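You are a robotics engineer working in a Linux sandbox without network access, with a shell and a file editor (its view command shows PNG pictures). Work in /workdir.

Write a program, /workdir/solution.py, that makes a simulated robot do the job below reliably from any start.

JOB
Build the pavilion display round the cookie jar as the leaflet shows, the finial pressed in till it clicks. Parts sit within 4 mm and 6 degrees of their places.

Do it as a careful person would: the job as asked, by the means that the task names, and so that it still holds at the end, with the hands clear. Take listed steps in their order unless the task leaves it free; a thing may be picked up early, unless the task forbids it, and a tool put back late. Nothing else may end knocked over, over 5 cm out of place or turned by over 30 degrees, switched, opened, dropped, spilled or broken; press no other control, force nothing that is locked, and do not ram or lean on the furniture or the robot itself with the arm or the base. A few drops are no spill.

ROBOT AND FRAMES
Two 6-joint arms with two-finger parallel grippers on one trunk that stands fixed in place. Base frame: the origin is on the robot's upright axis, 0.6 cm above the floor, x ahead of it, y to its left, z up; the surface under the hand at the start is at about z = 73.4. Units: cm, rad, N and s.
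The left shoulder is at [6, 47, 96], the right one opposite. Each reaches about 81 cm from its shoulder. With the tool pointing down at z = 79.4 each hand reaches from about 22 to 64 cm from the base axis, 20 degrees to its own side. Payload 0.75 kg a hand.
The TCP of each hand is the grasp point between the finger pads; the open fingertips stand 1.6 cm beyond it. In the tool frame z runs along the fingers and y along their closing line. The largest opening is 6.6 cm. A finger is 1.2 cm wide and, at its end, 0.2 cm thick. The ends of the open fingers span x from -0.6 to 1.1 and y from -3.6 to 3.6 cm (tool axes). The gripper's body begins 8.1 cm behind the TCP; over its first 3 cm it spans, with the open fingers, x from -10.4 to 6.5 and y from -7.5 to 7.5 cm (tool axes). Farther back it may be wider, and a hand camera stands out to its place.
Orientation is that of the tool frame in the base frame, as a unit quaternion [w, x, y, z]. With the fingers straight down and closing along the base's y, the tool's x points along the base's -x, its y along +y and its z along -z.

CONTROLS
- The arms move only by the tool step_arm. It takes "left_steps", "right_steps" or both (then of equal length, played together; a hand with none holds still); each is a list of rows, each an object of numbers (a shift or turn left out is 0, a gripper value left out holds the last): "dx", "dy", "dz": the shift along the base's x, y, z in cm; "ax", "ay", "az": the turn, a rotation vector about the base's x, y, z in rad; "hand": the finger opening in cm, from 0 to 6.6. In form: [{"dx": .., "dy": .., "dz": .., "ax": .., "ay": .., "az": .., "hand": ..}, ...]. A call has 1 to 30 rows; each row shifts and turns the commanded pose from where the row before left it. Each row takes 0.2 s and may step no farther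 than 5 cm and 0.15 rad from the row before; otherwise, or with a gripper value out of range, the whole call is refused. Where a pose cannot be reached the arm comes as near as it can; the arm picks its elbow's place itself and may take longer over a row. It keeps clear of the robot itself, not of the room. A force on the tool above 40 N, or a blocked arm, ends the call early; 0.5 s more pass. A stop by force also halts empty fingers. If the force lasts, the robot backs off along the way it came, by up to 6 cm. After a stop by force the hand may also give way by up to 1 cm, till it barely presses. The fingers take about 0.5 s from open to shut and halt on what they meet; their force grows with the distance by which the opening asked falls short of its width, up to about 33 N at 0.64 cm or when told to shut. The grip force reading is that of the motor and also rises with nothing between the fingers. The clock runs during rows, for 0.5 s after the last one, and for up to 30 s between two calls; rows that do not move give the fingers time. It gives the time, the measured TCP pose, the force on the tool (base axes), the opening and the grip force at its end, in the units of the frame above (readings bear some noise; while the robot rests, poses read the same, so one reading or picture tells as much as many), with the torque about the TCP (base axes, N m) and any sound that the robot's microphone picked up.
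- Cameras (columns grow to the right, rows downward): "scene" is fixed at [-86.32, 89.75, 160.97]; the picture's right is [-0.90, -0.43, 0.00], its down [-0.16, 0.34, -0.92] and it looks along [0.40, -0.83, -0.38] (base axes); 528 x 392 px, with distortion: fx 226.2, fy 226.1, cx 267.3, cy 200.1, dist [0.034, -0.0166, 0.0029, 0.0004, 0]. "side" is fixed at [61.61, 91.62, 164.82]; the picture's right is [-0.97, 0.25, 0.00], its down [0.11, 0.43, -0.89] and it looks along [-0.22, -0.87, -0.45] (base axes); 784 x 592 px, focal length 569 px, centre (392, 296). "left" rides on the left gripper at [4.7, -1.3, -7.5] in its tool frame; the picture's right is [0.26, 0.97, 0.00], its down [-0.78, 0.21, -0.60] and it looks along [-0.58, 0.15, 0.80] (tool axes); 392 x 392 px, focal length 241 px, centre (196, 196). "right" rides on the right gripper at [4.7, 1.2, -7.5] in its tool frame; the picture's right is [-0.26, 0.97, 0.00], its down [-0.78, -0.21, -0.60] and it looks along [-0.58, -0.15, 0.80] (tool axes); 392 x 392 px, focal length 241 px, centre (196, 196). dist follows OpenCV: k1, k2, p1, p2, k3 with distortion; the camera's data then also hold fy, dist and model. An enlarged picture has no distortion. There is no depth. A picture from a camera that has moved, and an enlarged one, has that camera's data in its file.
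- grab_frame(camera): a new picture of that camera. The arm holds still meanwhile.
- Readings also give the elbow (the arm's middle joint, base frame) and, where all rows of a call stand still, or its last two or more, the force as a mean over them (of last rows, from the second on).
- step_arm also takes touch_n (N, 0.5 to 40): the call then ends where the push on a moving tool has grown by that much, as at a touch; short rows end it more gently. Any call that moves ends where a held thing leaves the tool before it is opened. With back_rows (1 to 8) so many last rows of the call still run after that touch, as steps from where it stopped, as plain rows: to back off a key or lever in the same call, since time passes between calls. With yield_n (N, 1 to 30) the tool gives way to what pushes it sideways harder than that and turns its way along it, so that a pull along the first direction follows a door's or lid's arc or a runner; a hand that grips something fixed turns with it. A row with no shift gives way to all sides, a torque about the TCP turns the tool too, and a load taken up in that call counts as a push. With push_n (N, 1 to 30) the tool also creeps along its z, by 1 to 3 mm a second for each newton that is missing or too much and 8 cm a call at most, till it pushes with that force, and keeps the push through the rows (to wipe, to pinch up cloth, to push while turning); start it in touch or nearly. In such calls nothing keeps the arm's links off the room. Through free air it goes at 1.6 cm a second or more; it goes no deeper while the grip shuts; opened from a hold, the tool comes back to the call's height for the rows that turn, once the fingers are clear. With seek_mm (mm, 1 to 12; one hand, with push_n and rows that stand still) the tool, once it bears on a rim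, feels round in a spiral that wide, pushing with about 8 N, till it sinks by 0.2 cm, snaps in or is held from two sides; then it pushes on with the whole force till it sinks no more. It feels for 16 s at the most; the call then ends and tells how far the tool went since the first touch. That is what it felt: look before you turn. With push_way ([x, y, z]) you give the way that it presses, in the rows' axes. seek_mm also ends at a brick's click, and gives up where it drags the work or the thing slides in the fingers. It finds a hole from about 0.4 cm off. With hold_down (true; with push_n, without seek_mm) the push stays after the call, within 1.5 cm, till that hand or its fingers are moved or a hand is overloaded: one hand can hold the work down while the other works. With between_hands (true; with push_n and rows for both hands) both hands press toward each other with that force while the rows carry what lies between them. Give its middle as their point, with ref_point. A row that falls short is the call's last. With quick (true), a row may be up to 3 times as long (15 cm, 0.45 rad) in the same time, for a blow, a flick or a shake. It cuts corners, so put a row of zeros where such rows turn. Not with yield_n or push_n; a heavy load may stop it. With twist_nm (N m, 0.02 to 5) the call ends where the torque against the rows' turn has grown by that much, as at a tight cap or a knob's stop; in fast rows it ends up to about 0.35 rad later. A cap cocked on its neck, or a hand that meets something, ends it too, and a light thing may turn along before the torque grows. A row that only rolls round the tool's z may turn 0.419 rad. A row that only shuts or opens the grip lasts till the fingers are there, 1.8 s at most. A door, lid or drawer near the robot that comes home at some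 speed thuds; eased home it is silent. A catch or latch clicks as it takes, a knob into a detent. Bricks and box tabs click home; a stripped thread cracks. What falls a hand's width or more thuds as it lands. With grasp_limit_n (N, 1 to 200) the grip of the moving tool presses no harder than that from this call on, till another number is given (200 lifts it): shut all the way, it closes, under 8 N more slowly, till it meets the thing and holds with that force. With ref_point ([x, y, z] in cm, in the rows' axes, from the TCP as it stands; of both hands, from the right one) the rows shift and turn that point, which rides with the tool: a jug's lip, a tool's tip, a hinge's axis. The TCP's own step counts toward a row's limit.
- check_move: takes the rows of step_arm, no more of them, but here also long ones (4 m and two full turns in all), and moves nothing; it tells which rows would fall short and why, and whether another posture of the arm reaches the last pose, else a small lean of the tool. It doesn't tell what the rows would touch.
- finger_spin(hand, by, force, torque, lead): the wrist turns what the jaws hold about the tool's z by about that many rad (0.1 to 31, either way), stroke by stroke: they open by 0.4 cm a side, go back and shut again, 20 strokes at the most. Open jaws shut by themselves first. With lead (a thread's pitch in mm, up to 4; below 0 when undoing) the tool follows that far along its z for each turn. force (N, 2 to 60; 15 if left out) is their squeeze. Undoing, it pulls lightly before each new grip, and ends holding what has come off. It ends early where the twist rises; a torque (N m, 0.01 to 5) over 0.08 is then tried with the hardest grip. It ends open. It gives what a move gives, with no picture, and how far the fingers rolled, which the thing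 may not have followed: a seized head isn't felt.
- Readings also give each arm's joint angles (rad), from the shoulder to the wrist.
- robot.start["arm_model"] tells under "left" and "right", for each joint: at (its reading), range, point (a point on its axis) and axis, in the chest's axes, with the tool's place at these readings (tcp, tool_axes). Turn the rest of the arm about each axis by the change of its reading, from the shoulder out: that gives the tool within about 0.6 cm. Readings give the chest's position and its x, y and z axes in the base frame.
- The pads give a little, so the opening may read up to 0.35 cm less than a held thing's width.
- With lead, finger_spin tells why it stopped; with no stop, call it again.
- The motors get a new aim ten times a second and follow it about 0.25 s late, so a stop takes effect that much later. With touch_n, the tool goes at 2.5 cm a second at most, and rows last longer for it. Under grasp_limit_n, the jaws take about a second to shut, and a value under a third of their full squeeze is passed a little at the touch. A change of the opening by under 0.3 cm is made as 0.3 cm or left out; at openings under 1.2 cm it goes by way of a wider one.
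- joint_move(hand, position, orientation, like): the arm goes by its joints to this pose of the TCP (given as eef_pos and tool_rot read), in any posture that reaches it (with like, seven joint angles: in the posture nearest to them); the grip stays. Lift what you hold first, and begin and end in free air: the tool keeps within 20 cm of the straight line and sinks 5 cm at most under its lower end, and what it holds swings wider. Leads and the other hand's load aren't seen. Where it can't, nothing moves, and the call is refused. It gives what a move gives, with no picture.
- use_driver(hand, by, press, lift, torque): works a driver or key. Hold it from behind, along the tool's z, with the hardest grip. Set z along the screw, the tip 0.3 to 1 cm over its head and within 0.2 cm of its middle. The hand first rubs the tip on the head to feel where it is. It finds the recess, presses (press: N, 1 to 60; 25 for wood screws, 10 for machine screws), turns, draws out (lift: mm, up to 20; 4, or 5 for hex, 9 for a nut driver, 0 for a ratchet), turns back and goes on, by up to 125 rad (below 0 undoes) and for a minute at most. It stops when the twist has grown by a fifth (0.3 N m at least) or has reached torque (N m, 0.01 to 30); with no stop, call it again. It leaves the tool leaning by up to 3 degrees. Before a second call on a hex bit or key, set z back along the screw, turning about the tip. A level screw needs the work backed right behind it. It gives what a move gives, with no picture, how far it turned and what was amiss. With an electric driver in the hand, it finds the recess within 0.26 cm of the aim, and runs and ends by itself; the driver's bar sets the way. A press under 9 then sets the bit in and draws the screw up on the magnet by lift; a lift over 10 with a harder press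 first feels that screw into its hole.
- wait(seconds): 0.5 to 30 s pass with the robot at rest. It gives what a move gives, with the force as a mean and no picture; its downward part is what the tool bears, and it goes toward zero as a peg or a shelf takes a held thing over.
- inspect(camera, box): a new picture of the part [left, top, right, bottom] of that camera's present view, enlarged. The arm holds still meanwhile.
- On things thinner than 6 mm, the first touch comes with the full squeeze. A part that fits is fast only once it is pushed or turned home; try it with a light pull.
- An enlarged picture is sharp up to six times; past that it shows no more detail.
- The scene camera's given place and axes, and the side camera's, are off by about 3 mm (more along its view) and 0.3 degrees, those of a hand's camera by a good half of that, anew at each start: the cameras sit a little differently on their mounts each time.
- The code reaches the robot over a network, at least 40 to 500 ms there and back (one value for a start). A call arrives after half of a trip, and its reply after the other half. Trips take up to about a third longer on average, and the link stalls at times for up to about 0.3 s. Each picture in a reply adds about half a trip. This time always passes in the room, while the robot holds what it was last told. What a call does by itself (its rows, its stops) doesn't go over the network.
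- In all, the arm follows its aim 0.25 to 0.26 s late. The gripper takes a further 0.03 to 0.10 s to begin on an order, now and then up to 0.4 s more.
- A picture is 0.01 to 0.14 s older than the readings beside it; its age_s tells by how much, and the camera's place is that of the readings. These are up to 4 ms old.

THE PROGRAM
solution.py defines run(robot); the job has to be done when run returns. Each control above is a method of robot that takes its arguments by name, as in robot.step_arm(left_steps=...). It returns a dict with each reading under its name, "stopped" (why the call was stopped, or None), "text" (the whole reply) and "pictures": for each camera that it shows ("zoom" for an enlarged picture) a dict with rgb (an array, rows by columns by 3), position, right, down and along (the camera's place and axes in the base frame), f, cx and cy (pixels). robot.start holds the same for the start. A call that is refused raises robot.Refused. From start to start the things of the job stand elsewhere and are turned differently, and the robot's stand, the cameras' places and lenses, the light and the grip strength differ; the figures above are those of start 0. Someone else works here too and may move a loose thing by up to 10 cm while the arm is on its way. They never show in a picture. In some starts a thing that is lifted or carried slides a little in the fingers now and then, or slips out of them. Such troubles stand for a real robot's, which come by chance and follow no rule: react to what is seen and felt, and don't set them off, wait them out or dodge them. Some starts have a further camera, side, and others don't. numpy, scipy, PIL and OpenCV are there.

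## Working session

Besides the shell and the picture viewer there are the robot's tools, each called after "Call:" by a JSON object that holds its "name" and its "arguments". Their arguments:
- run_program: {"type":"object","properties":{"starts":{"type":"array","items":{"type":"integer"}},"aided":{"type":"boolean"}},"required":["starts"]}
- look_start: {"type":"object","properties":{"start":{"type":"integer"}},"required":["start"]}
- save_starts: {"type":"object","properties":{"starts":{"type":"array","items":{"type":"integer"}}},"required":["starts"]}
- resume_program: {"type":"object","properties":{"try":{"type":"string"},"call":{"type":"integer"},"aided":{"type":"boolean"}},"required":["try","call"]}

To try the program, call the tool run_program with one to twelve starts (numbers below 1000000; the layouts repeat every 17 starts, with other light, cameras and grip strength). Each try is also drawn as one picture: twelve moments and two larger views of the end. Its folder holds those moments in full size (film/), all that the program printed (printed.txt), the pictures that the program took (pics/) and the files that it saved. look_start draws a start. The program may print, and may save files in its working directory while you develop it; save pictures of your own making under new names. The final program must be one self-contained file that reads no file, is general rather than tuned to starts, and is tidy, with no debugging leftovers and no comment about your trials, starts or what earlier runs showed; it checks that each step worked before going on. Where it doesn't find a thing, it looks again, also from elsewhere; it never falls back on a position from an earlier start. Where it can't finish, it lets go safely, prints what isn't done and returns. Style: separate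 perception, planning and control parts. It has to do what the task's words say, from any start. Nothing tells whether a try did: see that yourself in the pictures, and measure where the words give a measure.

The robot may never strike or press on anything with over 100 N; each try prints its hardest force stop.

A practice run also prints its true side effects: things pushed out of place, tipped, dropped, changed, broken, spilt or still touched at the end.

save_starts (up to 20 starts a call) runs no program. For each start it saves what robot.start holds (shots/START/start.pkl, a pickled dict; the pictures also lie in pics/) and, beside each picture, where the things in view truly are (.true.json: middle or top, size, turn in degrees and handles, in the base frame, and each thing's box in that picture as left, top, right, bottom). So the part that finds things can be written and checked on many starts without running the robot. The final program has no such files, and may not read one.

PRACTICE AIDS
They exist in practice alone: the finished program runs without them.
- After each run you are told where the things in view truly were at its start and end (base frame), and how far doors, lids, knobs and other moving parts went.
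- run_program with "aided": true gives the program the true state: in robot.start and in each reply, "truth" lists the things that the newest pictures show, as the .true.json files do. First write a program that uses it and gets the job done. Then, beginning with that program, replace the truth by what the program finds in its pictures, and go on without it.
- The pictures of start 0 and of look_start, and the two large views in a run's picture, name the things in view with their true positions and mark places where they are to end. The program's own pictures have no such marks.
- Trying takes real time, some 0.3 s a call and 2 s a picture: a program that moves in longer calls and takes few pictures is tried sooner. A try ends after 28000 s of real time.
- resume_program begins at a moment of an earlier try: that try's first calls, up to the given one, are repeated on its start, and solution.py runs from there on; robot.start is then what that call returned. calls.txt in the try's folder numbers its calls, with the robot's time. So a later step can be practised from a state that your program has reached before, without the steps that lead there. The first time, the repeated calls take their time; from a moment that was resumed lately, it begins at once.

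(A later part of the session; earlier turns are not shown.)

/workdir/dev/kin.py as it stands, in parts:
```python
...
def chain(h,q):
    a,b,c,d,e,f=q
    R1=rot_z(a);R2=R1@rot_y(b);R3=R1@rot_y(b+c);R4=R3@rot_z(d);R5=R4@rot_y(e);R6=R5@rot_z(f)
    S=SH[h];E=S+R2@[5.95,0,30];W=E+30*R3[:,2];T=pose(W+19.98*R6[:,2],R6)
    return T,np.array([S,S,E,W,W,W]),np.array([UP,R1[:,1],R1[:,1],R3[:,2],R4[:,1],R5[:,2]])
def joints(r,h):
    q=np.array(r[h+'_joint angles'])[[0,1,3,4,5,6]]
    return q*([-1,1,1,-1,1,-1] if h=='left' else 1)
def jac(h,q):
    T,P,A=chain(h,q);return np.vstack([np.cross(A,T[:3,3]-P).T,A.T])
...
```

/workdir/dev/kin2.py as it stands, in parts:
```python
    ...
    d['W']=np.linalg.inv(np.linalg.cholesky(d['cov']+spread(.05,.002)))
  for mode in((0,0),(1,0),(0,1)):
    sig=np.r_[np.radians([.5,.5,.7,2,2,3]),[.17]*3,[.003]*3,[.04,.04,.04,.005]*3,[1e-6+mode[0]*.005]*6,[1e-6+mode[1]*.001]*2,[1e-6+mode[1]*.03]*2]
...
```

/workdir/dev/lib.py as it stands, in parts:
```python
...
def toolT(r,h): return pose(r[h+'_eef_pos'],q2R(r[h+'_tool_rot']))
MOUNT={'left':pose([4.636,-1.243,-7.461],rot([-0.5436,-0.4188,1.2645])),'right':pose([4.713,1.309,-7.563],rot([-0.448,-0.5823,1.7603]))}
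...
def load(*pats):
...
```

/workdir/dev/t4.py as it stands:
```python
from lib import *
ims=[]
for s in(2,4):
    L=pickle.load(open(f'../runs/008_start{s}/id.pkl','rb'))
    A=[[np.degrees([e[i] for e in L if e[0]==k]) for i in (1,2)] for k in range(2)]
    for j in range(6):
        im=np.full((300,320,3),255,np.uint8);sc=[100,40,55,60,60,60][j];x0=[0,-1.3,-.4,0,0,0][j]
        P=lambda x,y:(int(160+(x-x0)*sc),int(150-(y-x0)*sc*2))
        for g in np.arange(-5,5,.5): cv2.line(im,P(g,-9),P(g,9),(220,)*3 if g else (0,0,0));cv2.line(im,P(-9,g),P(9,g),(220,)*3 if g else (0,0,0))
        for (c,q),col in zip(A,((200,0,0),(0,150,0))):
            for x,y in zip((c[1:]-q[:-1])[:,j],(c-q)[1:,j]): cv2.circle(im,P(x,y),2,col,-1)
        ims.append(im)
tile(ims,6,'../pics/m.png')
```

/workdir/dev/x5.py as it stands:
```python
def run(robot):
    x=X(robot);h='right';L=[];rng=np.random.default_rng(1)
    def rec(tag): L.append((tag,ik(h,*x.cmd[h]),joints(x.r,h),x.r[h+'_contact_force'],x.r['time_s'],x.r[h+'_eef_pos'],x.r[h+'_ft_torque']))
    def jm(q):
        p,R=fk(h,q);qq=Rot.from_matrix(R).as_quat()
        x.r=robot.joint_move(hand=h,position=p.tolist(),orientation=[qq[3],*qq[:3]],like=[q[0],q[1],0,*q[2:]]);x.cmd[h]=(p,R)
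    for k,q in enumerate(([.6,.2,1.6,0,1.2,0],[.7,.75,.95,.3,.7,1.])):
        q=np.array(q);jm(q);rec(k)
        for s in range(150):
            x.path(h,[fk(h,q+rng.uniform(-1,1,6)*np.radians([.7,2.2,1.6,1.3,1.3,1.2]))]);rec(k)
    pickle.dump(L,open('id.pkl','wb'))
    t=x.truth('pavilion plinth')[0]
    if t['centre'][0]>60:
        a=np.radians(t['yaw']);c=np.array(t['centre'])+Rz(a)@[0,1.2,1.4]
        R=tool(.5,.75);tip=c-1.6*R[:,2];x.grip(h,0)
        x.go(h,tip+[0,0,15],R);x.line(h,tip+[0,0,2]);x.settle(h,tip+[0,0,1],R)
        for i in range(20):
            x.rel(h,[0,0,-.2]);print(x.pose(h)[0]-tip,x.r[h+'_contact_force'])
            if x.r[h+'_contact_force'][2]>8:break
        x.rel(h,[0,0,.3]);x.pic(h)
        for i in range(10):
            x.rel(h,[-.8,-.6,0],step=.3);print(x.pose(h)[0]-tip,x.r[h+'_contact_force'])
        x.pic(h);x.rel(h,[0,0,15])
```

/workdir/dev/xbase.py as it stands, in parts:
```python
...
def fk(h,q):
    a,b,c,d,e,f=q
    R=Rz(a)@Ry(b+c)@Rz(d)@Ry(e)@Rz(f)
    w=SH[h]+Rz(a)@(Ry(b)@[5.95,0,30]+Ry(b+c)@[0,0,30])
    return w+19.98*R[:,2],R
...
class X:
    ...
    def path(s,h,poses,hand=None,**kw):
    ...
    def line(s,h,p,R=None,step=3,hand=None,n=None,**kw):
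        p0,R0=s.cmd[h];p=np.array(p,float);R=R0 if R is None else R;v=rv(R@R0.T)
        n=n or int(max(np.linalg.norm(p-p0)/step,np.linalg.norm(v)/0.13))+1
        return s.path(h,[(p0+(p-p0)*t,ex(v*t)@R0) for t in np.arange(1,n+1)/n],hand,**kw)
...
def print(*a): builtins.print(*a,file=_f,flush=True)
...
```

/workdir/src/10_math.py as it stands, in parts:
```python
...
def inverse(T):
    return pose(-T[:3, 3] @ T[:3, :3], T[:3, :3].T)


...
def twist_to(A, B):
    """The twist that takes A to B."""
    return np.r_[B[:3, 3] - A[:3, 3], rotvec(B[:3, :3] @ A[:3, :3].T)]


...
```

View /workdir/pics/m.png

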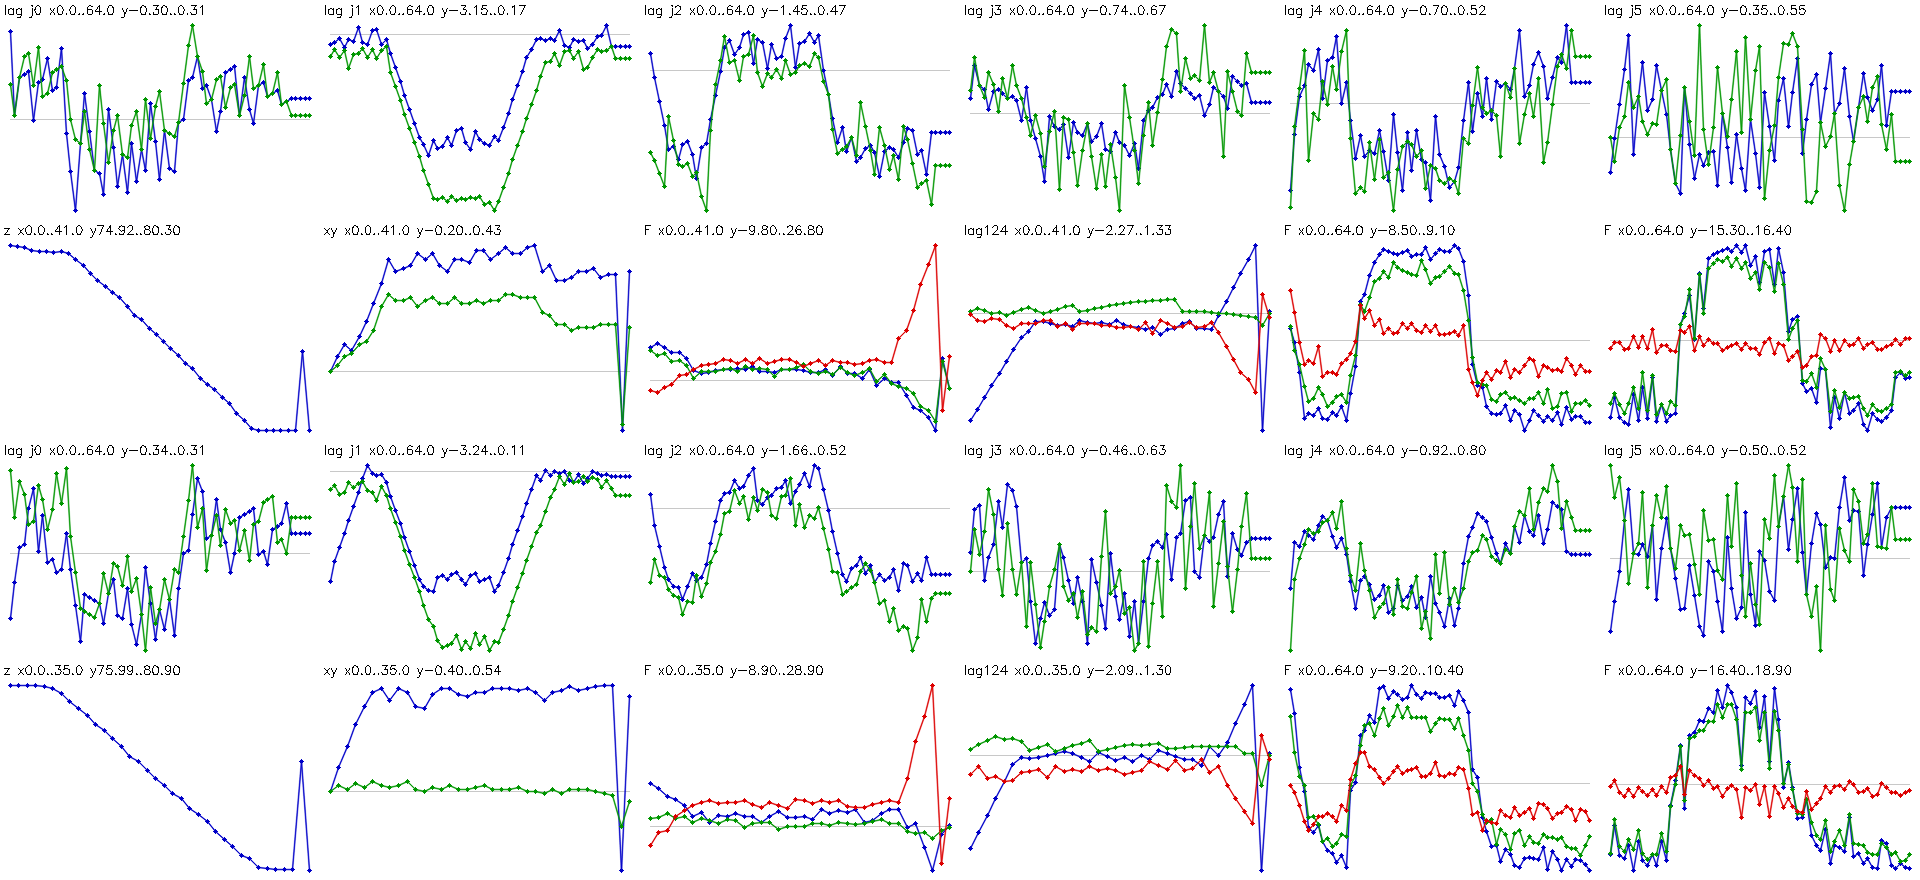

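```bash
cd /workdir; python3 - <<'E'
s=open('dev/x5.py').read()
s=s.replace("x.path(h,[fk(h,q+rng.uniform(-1,1,6)*np.radians([.7,2.2,1.6,1.3,1.3,1.2]))])","x.line(h,*fk(h,q+rng.uniform(-1,1,6)*np.radians([.7,2.2,1.6,1.3,1.3,1.2])),n=2)")
open('dev/x5.py','w').write(s)
E
cat dev/xbase.py dev/x5.py > solution.py; sed -i 's/008_/009_/; s/for s in(2,4)/for s in(2,)/' dev/t4.py
```

```text
(no output)
```

Call:
{"name": "run_program", "arguments": {"starts": [2], "aided": true}}

```text
start 2: the program ran to its end; ended at 344 s after 332 calls; force stops 0; side effects: none; picture: runs/009_start2/film.png
truly, at the start (base frame, cm): pavilion plinth middle [65.4, -13.4, 75.9], turned 103.0 degrees; post middle [31.8, 22.7, 83.0], turned -85.0 degrees; post middle [32.2, 18.2, 83.0], turned -85.0 degrees; post middle [32.6, 13.7, 83.0], turned -85.0 degrees; post middle [33.0, 9.3, 83.0], turned -85.0 degrees; cookie jar middle [46.2, -35.4, 77.3], turned -149.0 degrees; long beam middle [49.3, -4.8, 75.3], turned 107.0 degrees; long beam middle [45.0, 16.4, 75.3], turned 141.0 degrees; short beam middle [67.9, 11.8, 75.3], turned -153.0 degrees; short beam middle [34.8, -12.8, 75.3], turned 45.0 degrees; wide roof middle [47.1, -53.4, 77.2], turned -171.0 degrees; steep roof middle [47.5, -20.6, 79.0], turned 82.0 degrees; finial middle [34.5, -28.2, 75.3], turned 166.0 degrees; post holder middle [32.6, 13.7, 75.7], turned -85.0 degrees
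truly, at the end (base frame, cm): pavilion plinth middle [59.1, -19.0, 75.9], turned 95.0 degrees; post middle [31.8, 22.7, 83.0], turned -85.0 degrees; post middle [32.2, 18.2, 83.0], turned -85.0 degrees; post middle [32.6, 13.7, 83.0], turned -85.0 degrees; post middle [33.0, 9.3, 83.0], turned -85.0 degrees; cookie jar middle [46.2, -35.4, 77.3], turned -149.0 degrees; long beam middle [47.8, -5.1, 75.3], turned 95.0 degrees; long beam middle [45.0, 16.4, 75.3], turned 141.0 degrees; short beam middle [67.9, 11.8, 75.3], turned -153.0 degrees; short beam middle [34.8, -12.8, 75.3], turned 45.0 degrees; wide roof middle [47.1, -53.4, 77.2], turned -171.0 degrees; steep roof middle [44.8, -21.0, 79.0], turned 82.0 degrees; post holder middle [32.6, 13.7, 75.7], turned -85.0 degrees; pavilion leaflet middle [78.0, -50.9, 87.7], turned -88.0 degrees
```

```bash
cd /workdir; tail -14 runs/009_start2/out.txt; cd dev; python3 t4.py
```

```text
[-0.184 -0.137 -0.351] [-6.7, -3.4, 6.1]
[-0.154 -0.107 -0.361] [-4.3, -2.9, 6.5]
[-0.154 -0.057 -0.381] [-8.5, -4.5, 8.0]
[-0.124 -0.037 -0.401] [-12.1, -7.9, 10.3]
[-0.544 -0.227 -0.381] [18.6, 11.8, 2.5]
[-1.374 -0.767 -0.351] [19.0, 11.4, 2.5]
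[-2.174 -1.297 -0.361] [16.9, 12.5, 2.2]
[-2.934 -1.837 -0.311] [17.4, 13.0, 2.6]
[-3.764 -2.427 -0.311] [14.1, 12.7, 2.1]
[-4.504 -2.947 -0.251] [14.2, 12.9, 1.9]
[-5.214 -3.527 -0.151] [12.7, 14.2, 0.7]
[-5.784 -3.977 -0.071] [14.4, 13.2, 1.8]
[-6.564 -4.517  0.009] [13.8, 12.5, 3.6]
[-7.384 -5.167  0.069] [15.8, 10.5, 3.7]
```

View /workdir/pics/m.png

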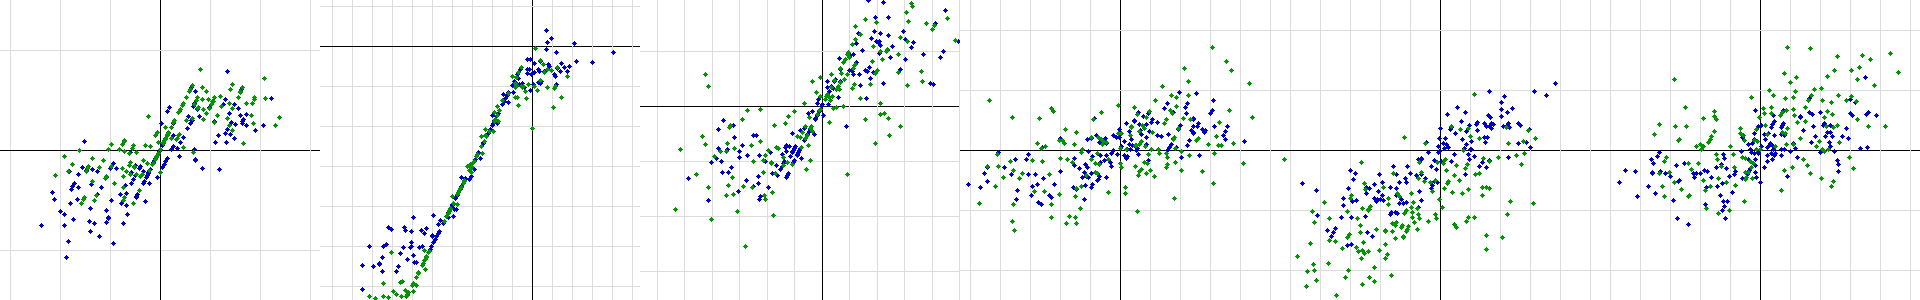

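```bash
cd /workdir/dev; export OMP_NUM_THREADS=1; cat > t5.py <<'E'
from kin import *
L=pickle.load(open('../runs/009_start2/id.pkl','rb'))
for k in range(2):
    c,q=[np.degrees([e[i] for e in L if e[0]==k]) for i in (1,2)]
    P=np.array([e[5] for e in L if e[0]==k]);d=P-[chain('right',np.radians(x))[0][:3,3] for x in q];print('eef-fk',d.mean(0),d.std(0))
    lag=(c-q)[1:];st=np.diff(c,axis=0);u=c[1:]-q[:-1];R=[]
    for j in range(6):
        m=lag[:,j].mean();b=[.2,.9+.25*k,.45,.25,.3,.25][j]
        X0=np.c_[np.ones(len(u)),np.clip(u[:,j]-m,-b,b),u[:,j]]
        r=lag[:,j]-X0@np.linalg.lstsq(X0,lag[:,j])[0];R.append(r)
        X=np.c_[X0,st];w=np.linalg.lstsq(X,lag[:,j])[0]
        o=np.argsort(c[1:,j])
        print(j,r.std().round(3),(lag[:,j]-X@w).std().round(3),w.round(2),'byangle',np.corrcoef(r[o][1:],r[o][:-1])[0,1].round(2),'bytime',np.corrcoef(r[1:],r[:-1])[0,1].round(2))
    print(np.corrcoef(R).round(1))
E
python3 t5.py; python3 - <<'E'
s=open('kin2.py').read()
s=s.replace("for mode in((0,0),(1,0),(0,1)):","for src in 'jec':\n    mode=(0,0)\n    for d in E:\n      q=joints(d['r'],h);T={'j':chain(h,q)[0],'e':toolT(d['r'],h),'c':d['read']@inverse(MOUNT[h])}[src];d['q']=q+np.linalg.solve(jac(h,q),twist_to(chain(h,q)[0],T))")
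exec(s)
E
```

```text
eef-fk [0.009 0.002 0.004] [0.025 0.029 0.033]
0 0.1 0.099 [-0.05  0.66  0.09  0.    0.    0.   -0.    0.01 -0.  ] byangle -0.0 bytime 0.23
1 0.13 0.126 [-1.14  0.85  0.18  0.    0.02  0.01 -0.01  0.02 -0.  ] byangle 0.21 bytime 0.15
2 0.17 0.164 [-0.01  0.87  0.12  0.02 -0.   -0.03  0.02 -0.04  0.01] byangle 0.02 bytime 0.11
3 0.131 0.131 [ 0.01  0.42  0.   -0.01 -0.   -0.    0.06  0.   -0.  ] byangle -0.09 bytime -0.06
4 0.149 0.141 [-0.12  0.44 -0.   -0.02  0.    0.02 -0.01  0.15 -0.01] byangle 0.1 bytime -0.12
5 0.151 0.149 [-0.04  0.53 -0.04 -0.02  0.01 -0.   -0.01  0.    0.09] byangle 0.0 bytime -0.09
[[ 1.  -0.  -0.  -0.6 -0.   0.5]
 [-0.   1.  -0.4  0.2  0.  -0. ]
 [-0.  -0.4  1.  -0.  -0.3 -0.1]
 [-0.6  0.2 -0.   1.  -0.  -0.5]
 [-0.   0.  -0.3 -0.   1.   0. ]
 [ 0.5 -0.  -0.1 -0.5  0.   1. ]]
eef-fk [ 0.008 -0.004 -0.008] [0.031 0.032 0.052]
0 0.08 0.08 [ 0.06  0.71  0.05 -0.01 -0.   -0.    0.   -0.01 -0.  ] byangle 0.03 bytime 0.17
1 0.135 0.134 [-1.41  0.78  0.26 -0.    0.    0.01  0.01 -0.01  0.  ] byangle 0.02 bytime 0.03
2 0.281 0.276 [-0.04  0.72  0.16  0.05 -0.01 -0.09 -0.02 -0.01  0.01] byangle 0.07 bytime 0.18
3 0.254 0.251 [-0.    0.11  0.14  0.06  0.01  0.   -0.04  0.02  0.  ] byangle 0.06 bytime 0.02
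4 0.257 0.246 [-0.36  0.38  0.26 -0.02  0.02  0.05  0.01 -0.11  0.  ] byangle 0.09 bytime 0.15
5 0.263 0.254 [ 0.1   0.45  0.24 -0.05 -0.01 -0.01 -0.01 -0.01 -0.17] byangle -0.13 bytime 0.19
[[ 1.   0.1 -0.1 -0.6 -0.   0.7]
 [ 0.1  1.  -0.4 -0.1  0.3  0.1]
 [-0.1 -0.4  1.   0.3 -0.7 -0.3]
 [-0.6 -0.1  0.3  1.  -0.2 -0.8]
 [-0.   0.3 -0.7 -0.2  1.   0.1]
 [ 0.7  0.1 -0.3 -0.8  0.1  1. ]]
006_start0 19 (0, 0) 51 off [ 0.11 -0.02  0.45 -0.25 -0.86  1.3 ] mount [ 0.11 -0.1   0.21] rms [0.07 0.07 0.06] [0.16 0.15 0.12] 
006_start0 19 (0, 0) 50 off [ 0.16 -0.06  0.48 -0.3  -0.9   1.41] mount [ 0.1  -0.09  0.2 ] rms [0.07 0.06 0.07] [0.15 0.13 0.11] 
006_start0 19 (0, 0) 46 off [ 0.17 -0.02  0.3  -0.29 -0.63  1.35] mount [ 0.1  -0.1   0.23] rms [0.05 0.06 0.08] [0.15 0.17 0.09] 
006_start10 20 (0, 0) 96 off [ 0.91 -0.31  0.51 -2.42 -1.28 -2.32] mount [-0.04 -0.05  0.02] rms [0.08 0.11 0.11] [0.12 0.18 0.18] 
006_start10 20 (0, 0) 94 off [ 0.91 -0.29  0.51 -2.44 -1.29 -2.31] mount [-0.04 -0.04  0.01] rms [0.07 0.11 0.1 ] [0.11 0.17 0.2 ] 
006_start10 20 (0, 0) 82 off [ 0.87 -0.2   0.44 -2.39 -1.21 -2.33] mount [-0.05 -0.07  0.  ] rms [0.06 0.1  0.08] [0.1  0.13 0.07] 
006_start15 22 (0, 0) 66 off [-0.13 -0.06  0.15 -0.   -0.06  2.4 ] mount [-0.33 -0.06  0.27] rms [0.11 0.09 0.08] [0.19 0.15 0.07] 
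006_start15 22 (0, 0) 64 off [-0.09 -0.09  0.06 -0.05  0.05  2.51] mount [-0.33 -0.05  0.32] rms [0.11 0.09 0.07] [0.18 0.18 0.08] 
006_start15 22 (0, 0) 48 off [-0.1   0.03  0.11  0.03 -0.06  2.44] mount [-0.33 -0.06  0.28] rms [0.08 0.07 0.04] [0.13 0.1  0.08] 
```

```bash
cd /workdir && ls -la . src dev runs && cat src/10_math.py src/20_solids.py
```

```text
.:
total 44
drwxr-xr-x  8 agent agent 4096 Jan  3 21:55 .
drwxr-xr-x 22 root  root  4096 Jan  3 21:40 ..
drwxr-xr-x  2 agent agent 4096 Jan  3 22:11 dev
drwxr-xr-x  2 agent agent 4096 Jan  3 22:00 pics
drwxr-xr-x 16 agent agent 4096 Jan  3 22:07 runs
drwxr-xr-x 19 agent agent 4096 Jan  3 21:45 shots
-rw-r--r--  1 agent agent 6281 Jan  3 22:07 solution.py
drwxr-xr-x  2 agent agent 4096 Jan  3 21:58 src
drwxr-xr-x  3 agent agent 4096 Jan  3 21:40 start0

dev:
total 512
drwxr-xr-x 2 agent agent   4096 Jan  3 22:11 .
drwxr-xr-x 8 agent agent   4096 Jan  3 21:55 ..
-rw-r--r-- 1 agent agent    845 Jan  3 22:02 G.json
-rw-r--r-- 1 agent agent   3325 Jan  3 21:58 cal.py
-rw-r--r-- 1 agent agent   1372 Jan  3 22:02 kin.py
-rw-r--r-- 1 agent agent   1511 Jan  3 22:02 kin2.py
-rw-r--r-- 1 agent agent   1787 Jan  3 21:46 layouts.py
-rw-r--r-- 1 agent agent   2787 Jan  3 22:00 lib.py
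-rw-r--r-- 1 agent agent    800 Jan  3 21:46 mont.py
-rw-r--r-- 1 agent agent    741 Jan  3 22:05 plot.py
-rw-r--r-- 1 agent agent   2556 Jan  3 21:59 pshapes.py
-rw-r--r-- 1 agent agent  21748 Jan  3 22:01 res_finial.pkl
-rw-r--r-- 1 agent agent  63769 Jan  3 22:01 res_holder.pkl
-rw-r--r-- 1 agent agent  45581 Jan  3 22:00 res_jar.pkl
-rw-r--r-- 1 agent agent  49570 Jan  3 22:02 res_long beam.pkl
-rw-r--r-- 1 agent agent 125946 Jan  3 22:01 res_plinth.pkl
-rw-r--r-- 1 agent agent  18969 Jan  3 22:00 res_short beam.pkl
-rw-r--r-- 1 agent agent  46773 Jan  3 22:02 res_steep roof.pkl
-rw-r--r-- 1 agent agent  39212 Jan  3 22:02 res_wide roof.pkl
-rw-r--r-- 1 agent agent    996 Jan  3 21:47 t1.py
-rw-r--r-- 1 agent agent   1259 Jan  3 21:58 t2.py
-rw-r--r-- 1 agent agent    801 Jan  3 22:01 t3.py
-rw-r--r-- 1 agent agent    712 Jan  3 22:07 t4.py
-rw-r--r-- 1 agent agent    865 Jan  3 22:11 t5.py
-rw-r--r-- 1 agent agent    926 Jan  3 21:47 x1.py
-rw-r--r-- 1 agent agent   1257 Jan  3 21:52 x2.py
-rw-r--r-- 1 agent agent   1476 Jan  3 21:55 x3.py
-rw-r--r-- 1 agent agent   1535 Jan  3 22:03 x4.py
-rw-r--r-- 1 agent agent   1291 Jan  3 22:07 x5.py
-rw-r--r-- 1 agent agent   4990 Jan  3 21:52 xbase.py

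runs:
total 64
drwxr-xr-x 16 agent agent 4096 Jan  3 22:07 .
drwxr-xr-x  8 agent agent 4096 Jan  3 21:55 ..
drwxr-xr-x  3 agent agent 4096 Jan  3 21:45 002_start1
drwxr-xr-x  4 agent agent 4096 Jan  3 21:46 003_start0
drwxr-xr-x  4 agent agent 4096 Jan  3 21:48 004_start0
drwxr-xr-x  4 agent agent 4096 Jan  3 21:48 004_start15
drwxr-xr-x  4 agent agent 4096 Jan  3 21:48 004_start4
drwxr-xr-x  4 agent agent 4096 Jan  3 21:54 005_start0
drwxr-xr-x  4 agent agent 4096 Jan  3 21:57 006_start0
drwxr-xr-x  4 agent agent 4096 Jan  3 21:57 006_start10
drwxr-xr-x  4 agent agent 4096 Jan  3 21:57 006_start15
drwxr-xr-x  4 agent agent 4096 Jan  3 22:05 007_start0
drwxr-xr-x  4 agent agent 4096 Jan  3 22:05 007_start2
drwxr-xr-x  4 agent agent 4096 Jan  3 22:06 008_start2
drwxr-xr-x  4 agent agent 4096 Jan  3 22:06 008_start4
drwxr-xr-x  4 agent agent 4096 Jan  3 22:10 009_start2

src:
total 32
drwxr-xr-x 2 agent agent  4096 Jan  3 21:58 .
drwxr-xr-x 8 agent agent  4096 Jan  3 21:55 ..
-rw-r--r-- 1 agent agent  1966 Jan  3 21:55 10_math.py
-rw-r--r-- 1 agent agent  7436 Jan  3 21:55 20_solids.py
-rw-r--r-- 1 agent agent 12127 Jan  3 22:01 30_fit.py
"""Builds the pavilion display round the cookie jar. Units: cm, rad, N and s."""
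import itertools

import cv2
import numpy as np
from scipy.spatial import ConvexHull
from scipy.spatial.transform import Rotation

# =============================================================================
# Geometry: poses are 4 x 4 matrices, twists are (shift, rotation vector)
# =============================================================================

UP = np.array([0.0, 0.0, 1.0])


def rot_x(a):
    c, s = np.cos(a), np.sin(a)
    return np.array([[1.0, 0, 0], [0, c, -s], [0, s, c]])


def rot_y(a):
    c, s = np.cos(a), np.sin(a)
    return np.array([[c, 0, s], [0, 1.0, 0], [-s, 0, c]])


def rot_z(a):
    c, s = np.cos(a), np.sin(a)
    return np.array([[c, -s, 0], [s, c, 0], [0, 0, 1.0]])


def rot(vector):
    return cv2.Rodrigues(np.array(vector, float))[0]


def rotvec(R):
    return Rotation.from_matrix(R).as_rotvec()


def pose(p=(0, 0, 0), R=None):
    T = np.eye(4)
    T[:3, 3] = p
    if R is not None:
        T[:3, :3] = R
    return T


def inverse(T):
    return pose(-T[:3, 3] @ T[:3, :3], T[:3, :3].T)


def apply(T, points):
    return np.asarray(points, float) @ T[:3, :3].T + T[:3, 3]


def shifted(T, shift):
    return pose(T[:3, 3] + shift, T[:3, :3])


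def twisted(T, twist):
    """T shifted, and turned about its own origin, in its parent's axes."""
    return pose(T[:3, 3] + twist[:3], rot(twist[3:]) @ T[:3, :3])


def twist_to(A, B):
    """The twist that takes A to B."""
    return np.r_[B[:3, 3] - A[:3, 3], rotvec(B[:3, :3] @ A[:3, :3].T)]


def norm(v):
    return np.linalg.norm(v, axis=-1)


def unit(v):
    v = np.asarray(v, float)
    return v / np.maximum(norm(v), 1e-9)[..., None]


def wrap(angle, period=2 * np.pi):
    return (angle + period / 2) % period - period / 2


def heading(v):
    return np.arctan2(v[1], v[0])


def angle_between(a, b):
    return float(np.arccos(np.clip(unit(a) @ unit(b), -1, 1)))


# =============================================================================
# Models: convex solids, holes, and the shapes of the parts
# =============================================================================


class Solid:
    """A convex body of one material."""

    def __init__(self, corners, material=None):
        self.corners = np.array(corners, float)
        self.material = material
        self.planes = np.unique(ConvexHull(self.corners).equations.round(5), axis=0)
        self.middle = (self.corners.min(0) + self.corners.max(0)) / 2
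        self.radius = norm(self.corners - self.middle).max()

    def distance(self, points):
        """A lower bound on the distance from each point; below zero inside."""
        return (points @ self.planes[:, :3].T + self.planes[:, 3]).max(-1)

    def hides(self, points, eye, swell):
        """Whether the solid, swollen by so much, lies between each point and the eye."""
        a = points @ self.planes[:, :3].T + (self.planes[:, 3] - swell)
        b = self.planes[:, :3] @ eye + self.planes[:, 3] - swell
        t = a / np.where(np.abs(a - b) < 1e-9, 1e-9, a - b)
        enter = np.where(a > 0, t, 0).max(1)
        leave = np.where(b > 0, t, 1).min(1)
        return (enter < leave) & ~((a > 0) & (b > 0)).any(1)


class Block(Solid):
    """A solid through rectangular sections (z, half length, half width)."""

    def __init__(self, sections, material, centre=(0, 0), trim=0.1):
        super().__init__([(centre[0] + i * x, centre[1] + j * y, z) for z, x, y in sections
                          for i in (-1, 1) for j in (-1, 1)], material)
        self.trim = trim
        on = np.abs(self.corners @ self.planes[:, :3].T + self.planes[:, 3]) < 1e-3
        self.edges = [(self.corners[i], self.corners[j], self.planes[on[i] & on[j]])
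                      for i, j in itertools.combinations(range(len(on)), 2)
                      if (on[i] & on[j]).sum() == 2]

    def outline(self, eye, spacing):
        """Yields points, tangents and outward normals of the silhouette from the eye."""
        for a, b, faces in self.edges:
            front = faces[:, :3] @ eye + faces[:, 3] > 0
            if front[0] != front[1]:
                yield segment(a, b, faces[:, :3].sum(0), spacing, self.trim)


class Hip(Block):
    """A hipped roof. Ribs cover its sloping edges, so only the level ones are outlined."""

    def __init__(self, sections):
        super().__init__(sections, "tile", trim=0.5)
        self.edges = [e for e in self.edges if e[0][2] == e[1][2]]


class Turned(Solid):
    """A solid of revolution with the profile (z, radius) about the z of a frame."""

    def __init__(self, profile, material, frame=None):
        self.frame = pose() if frame is None else frame
        angles = np.arange(12) * np.pi / 6
        super().__init__(apply(self.frame, [(r * np.cos(a), r * np.sin(a), z)
                                            for z, r in profile for a in angles]), material)
        self.profile = np.array(profile, float)
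        step = np.diff(self.profile, axis=0)
        self.normals = np.vstack([(-1, 0), unit(np.c_[-step[:, 1], step[:, 0]]), (1, 0)])

    def outline(self, eye, spacing):
        R = self.frame[:3, :3]
        for points, tangents, normals in self._outline(apply(inverse(self.frame), eye), spacing):
            yield apply(self.frame, points), tangents @ R.T, normals @ R.T

    def _outline(self, eye, spacing):
        off_axis = max(norm(eye[:2]), 1e-6)
        for k, (z, r) in enumerate(self.profile):
            points, tangents, radial = circle(z * UP, r, spacing)
            below, above = (nz * UP + nr * radial for nz, nr in self.normals[k:k + 2])
            keep = (((eye - points) * below).sum(1) > 0) != (((eye - points) * above).sum(1) > 0)
            yield points[keep], tangents[keep], (below + above)[keep]
        for (z0, r0), (z1, r1), (nz, nr) in zip(self.profile, self.profile[1:], self.normals[1:]):
            cosine = (r0 + (z0 - eye[2]) * nz / nr) / off_axis
            if abs(cosine) < 1:
                for a in heading(eye) + np.arccos(cosine) * np.array([-1, 1]):
                    radial = rot_z(a)[:, 0]
                    yield segment(r0 * radial + z0 * UP, r1 * radial + z1 * UP,
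                                  nz * UP + nr * radial, spacing, 0.03)


class Hole:
    """A chamfered bore in a face that looks along +z or -z; it shows as a dark spot."""

    material = "dark"

    def __init__(self, mouth, radius, chamfer, facing=1):
        self.mouth = np.array(mouth, float)
        self.radius, self.chamfer, self.out = radius, chamfer, facing * UP

    def outline(self, eye, spacing):
        if unit(eye - self.mouth) @ self.out < 0.3:
            return
        points, tangents, radial = circle(self.mouth - self.chamfer * self.out, self.radius,
                                          min(spacing, self.radius * 0.6))
        rays = eye - points
        points = points + rays * (self.chamfer / (rays @ self.out))[:, None]
        keep = norm(points - self.mouth) < self.radius + self.chamfer
        yield points[keep], tangents[keep], radial[keep]


def segment(a, b, normal, spacing, trim):
    way, length = unit(b - a), norm(b - a) - 2 * trim
    count = max(int(length / spacing + 0.7), 0)
    along = trim + (np.arange(count) + 0.5) * length / max(count, 1)
    return a + along[:, None] * way, np.tile(way, (count, 1)), np.tile(normal, (count, 1))


def circle(centre, radius, spacing):
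    a = np.linspace(0, 2 * np.pi, max(int(2 * np.pi * radius / spacing), 6), endpoint=False)
    radial = np.c_[np.cos(a), np.sin(a), 0 * a]
    return centre + radius * radial, np.c_[-np.sin(a), np.cos(a), 0 * a], radial


def rod(a, b, radius, material):
    a, b = np.array(a, float), np.array(b, float)
    R = rot(unit(np.cross(UP, b - a)) * angle_between(UP, b - a))
    return Turned([(0, radius), (norm(b - a), radius)], material, pose(a, R))


class Shape:
    """The solids and holes of one kind of part, in its own frame."""

    def __init__(self, name, solids, holes=()):
        self.name, self.solids, self.holes = name, list(solids), list(holes)
        self.corners = np.vstack([s.corners for s in self.solids])
        self.middle = (self.corners.min(0) + self.corners.max(0)) / 2
        self.radius = norm(self.corners - self.middle).max()

    def distance(self, points):
        return np.min([s.distance(points) for s in self.solids], axis=0)

    def hides(self, points, eye, swell):
        hidden = np.zeros(len(points), bool)
        rays = unit(points - eye)
        for solid in self.solids:
            to = solid.middle - eye
            near = (to @ to - (rays @ to) ** 2 < (solid.radius + abs(swell) * 2) ** 2) & ~hidden
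            if near.any():
                hidden[near] = solid.hides(points[near], eye, swell)
        return hidden

    def outline(self, eye, spacing):
        """Points, tangents, normals, materials and edge numbers of what shows from the eye."""
        runs = [(*run, np.full(len(run[0]), feature.material))
                for feature in self.solids + self.holes if feature.material
                for run in feature.outline(eye, spacing)]
        columns = [np.concatenate(c) for c in zip(*runs)]
        columns.append(np.repeat(np.arange(len(runs)), [len(run[0]) for run in runs]))
        shown = ~self.hides(columns[0], eye, -0.01)
        return [c[shown] for c in columns]
```

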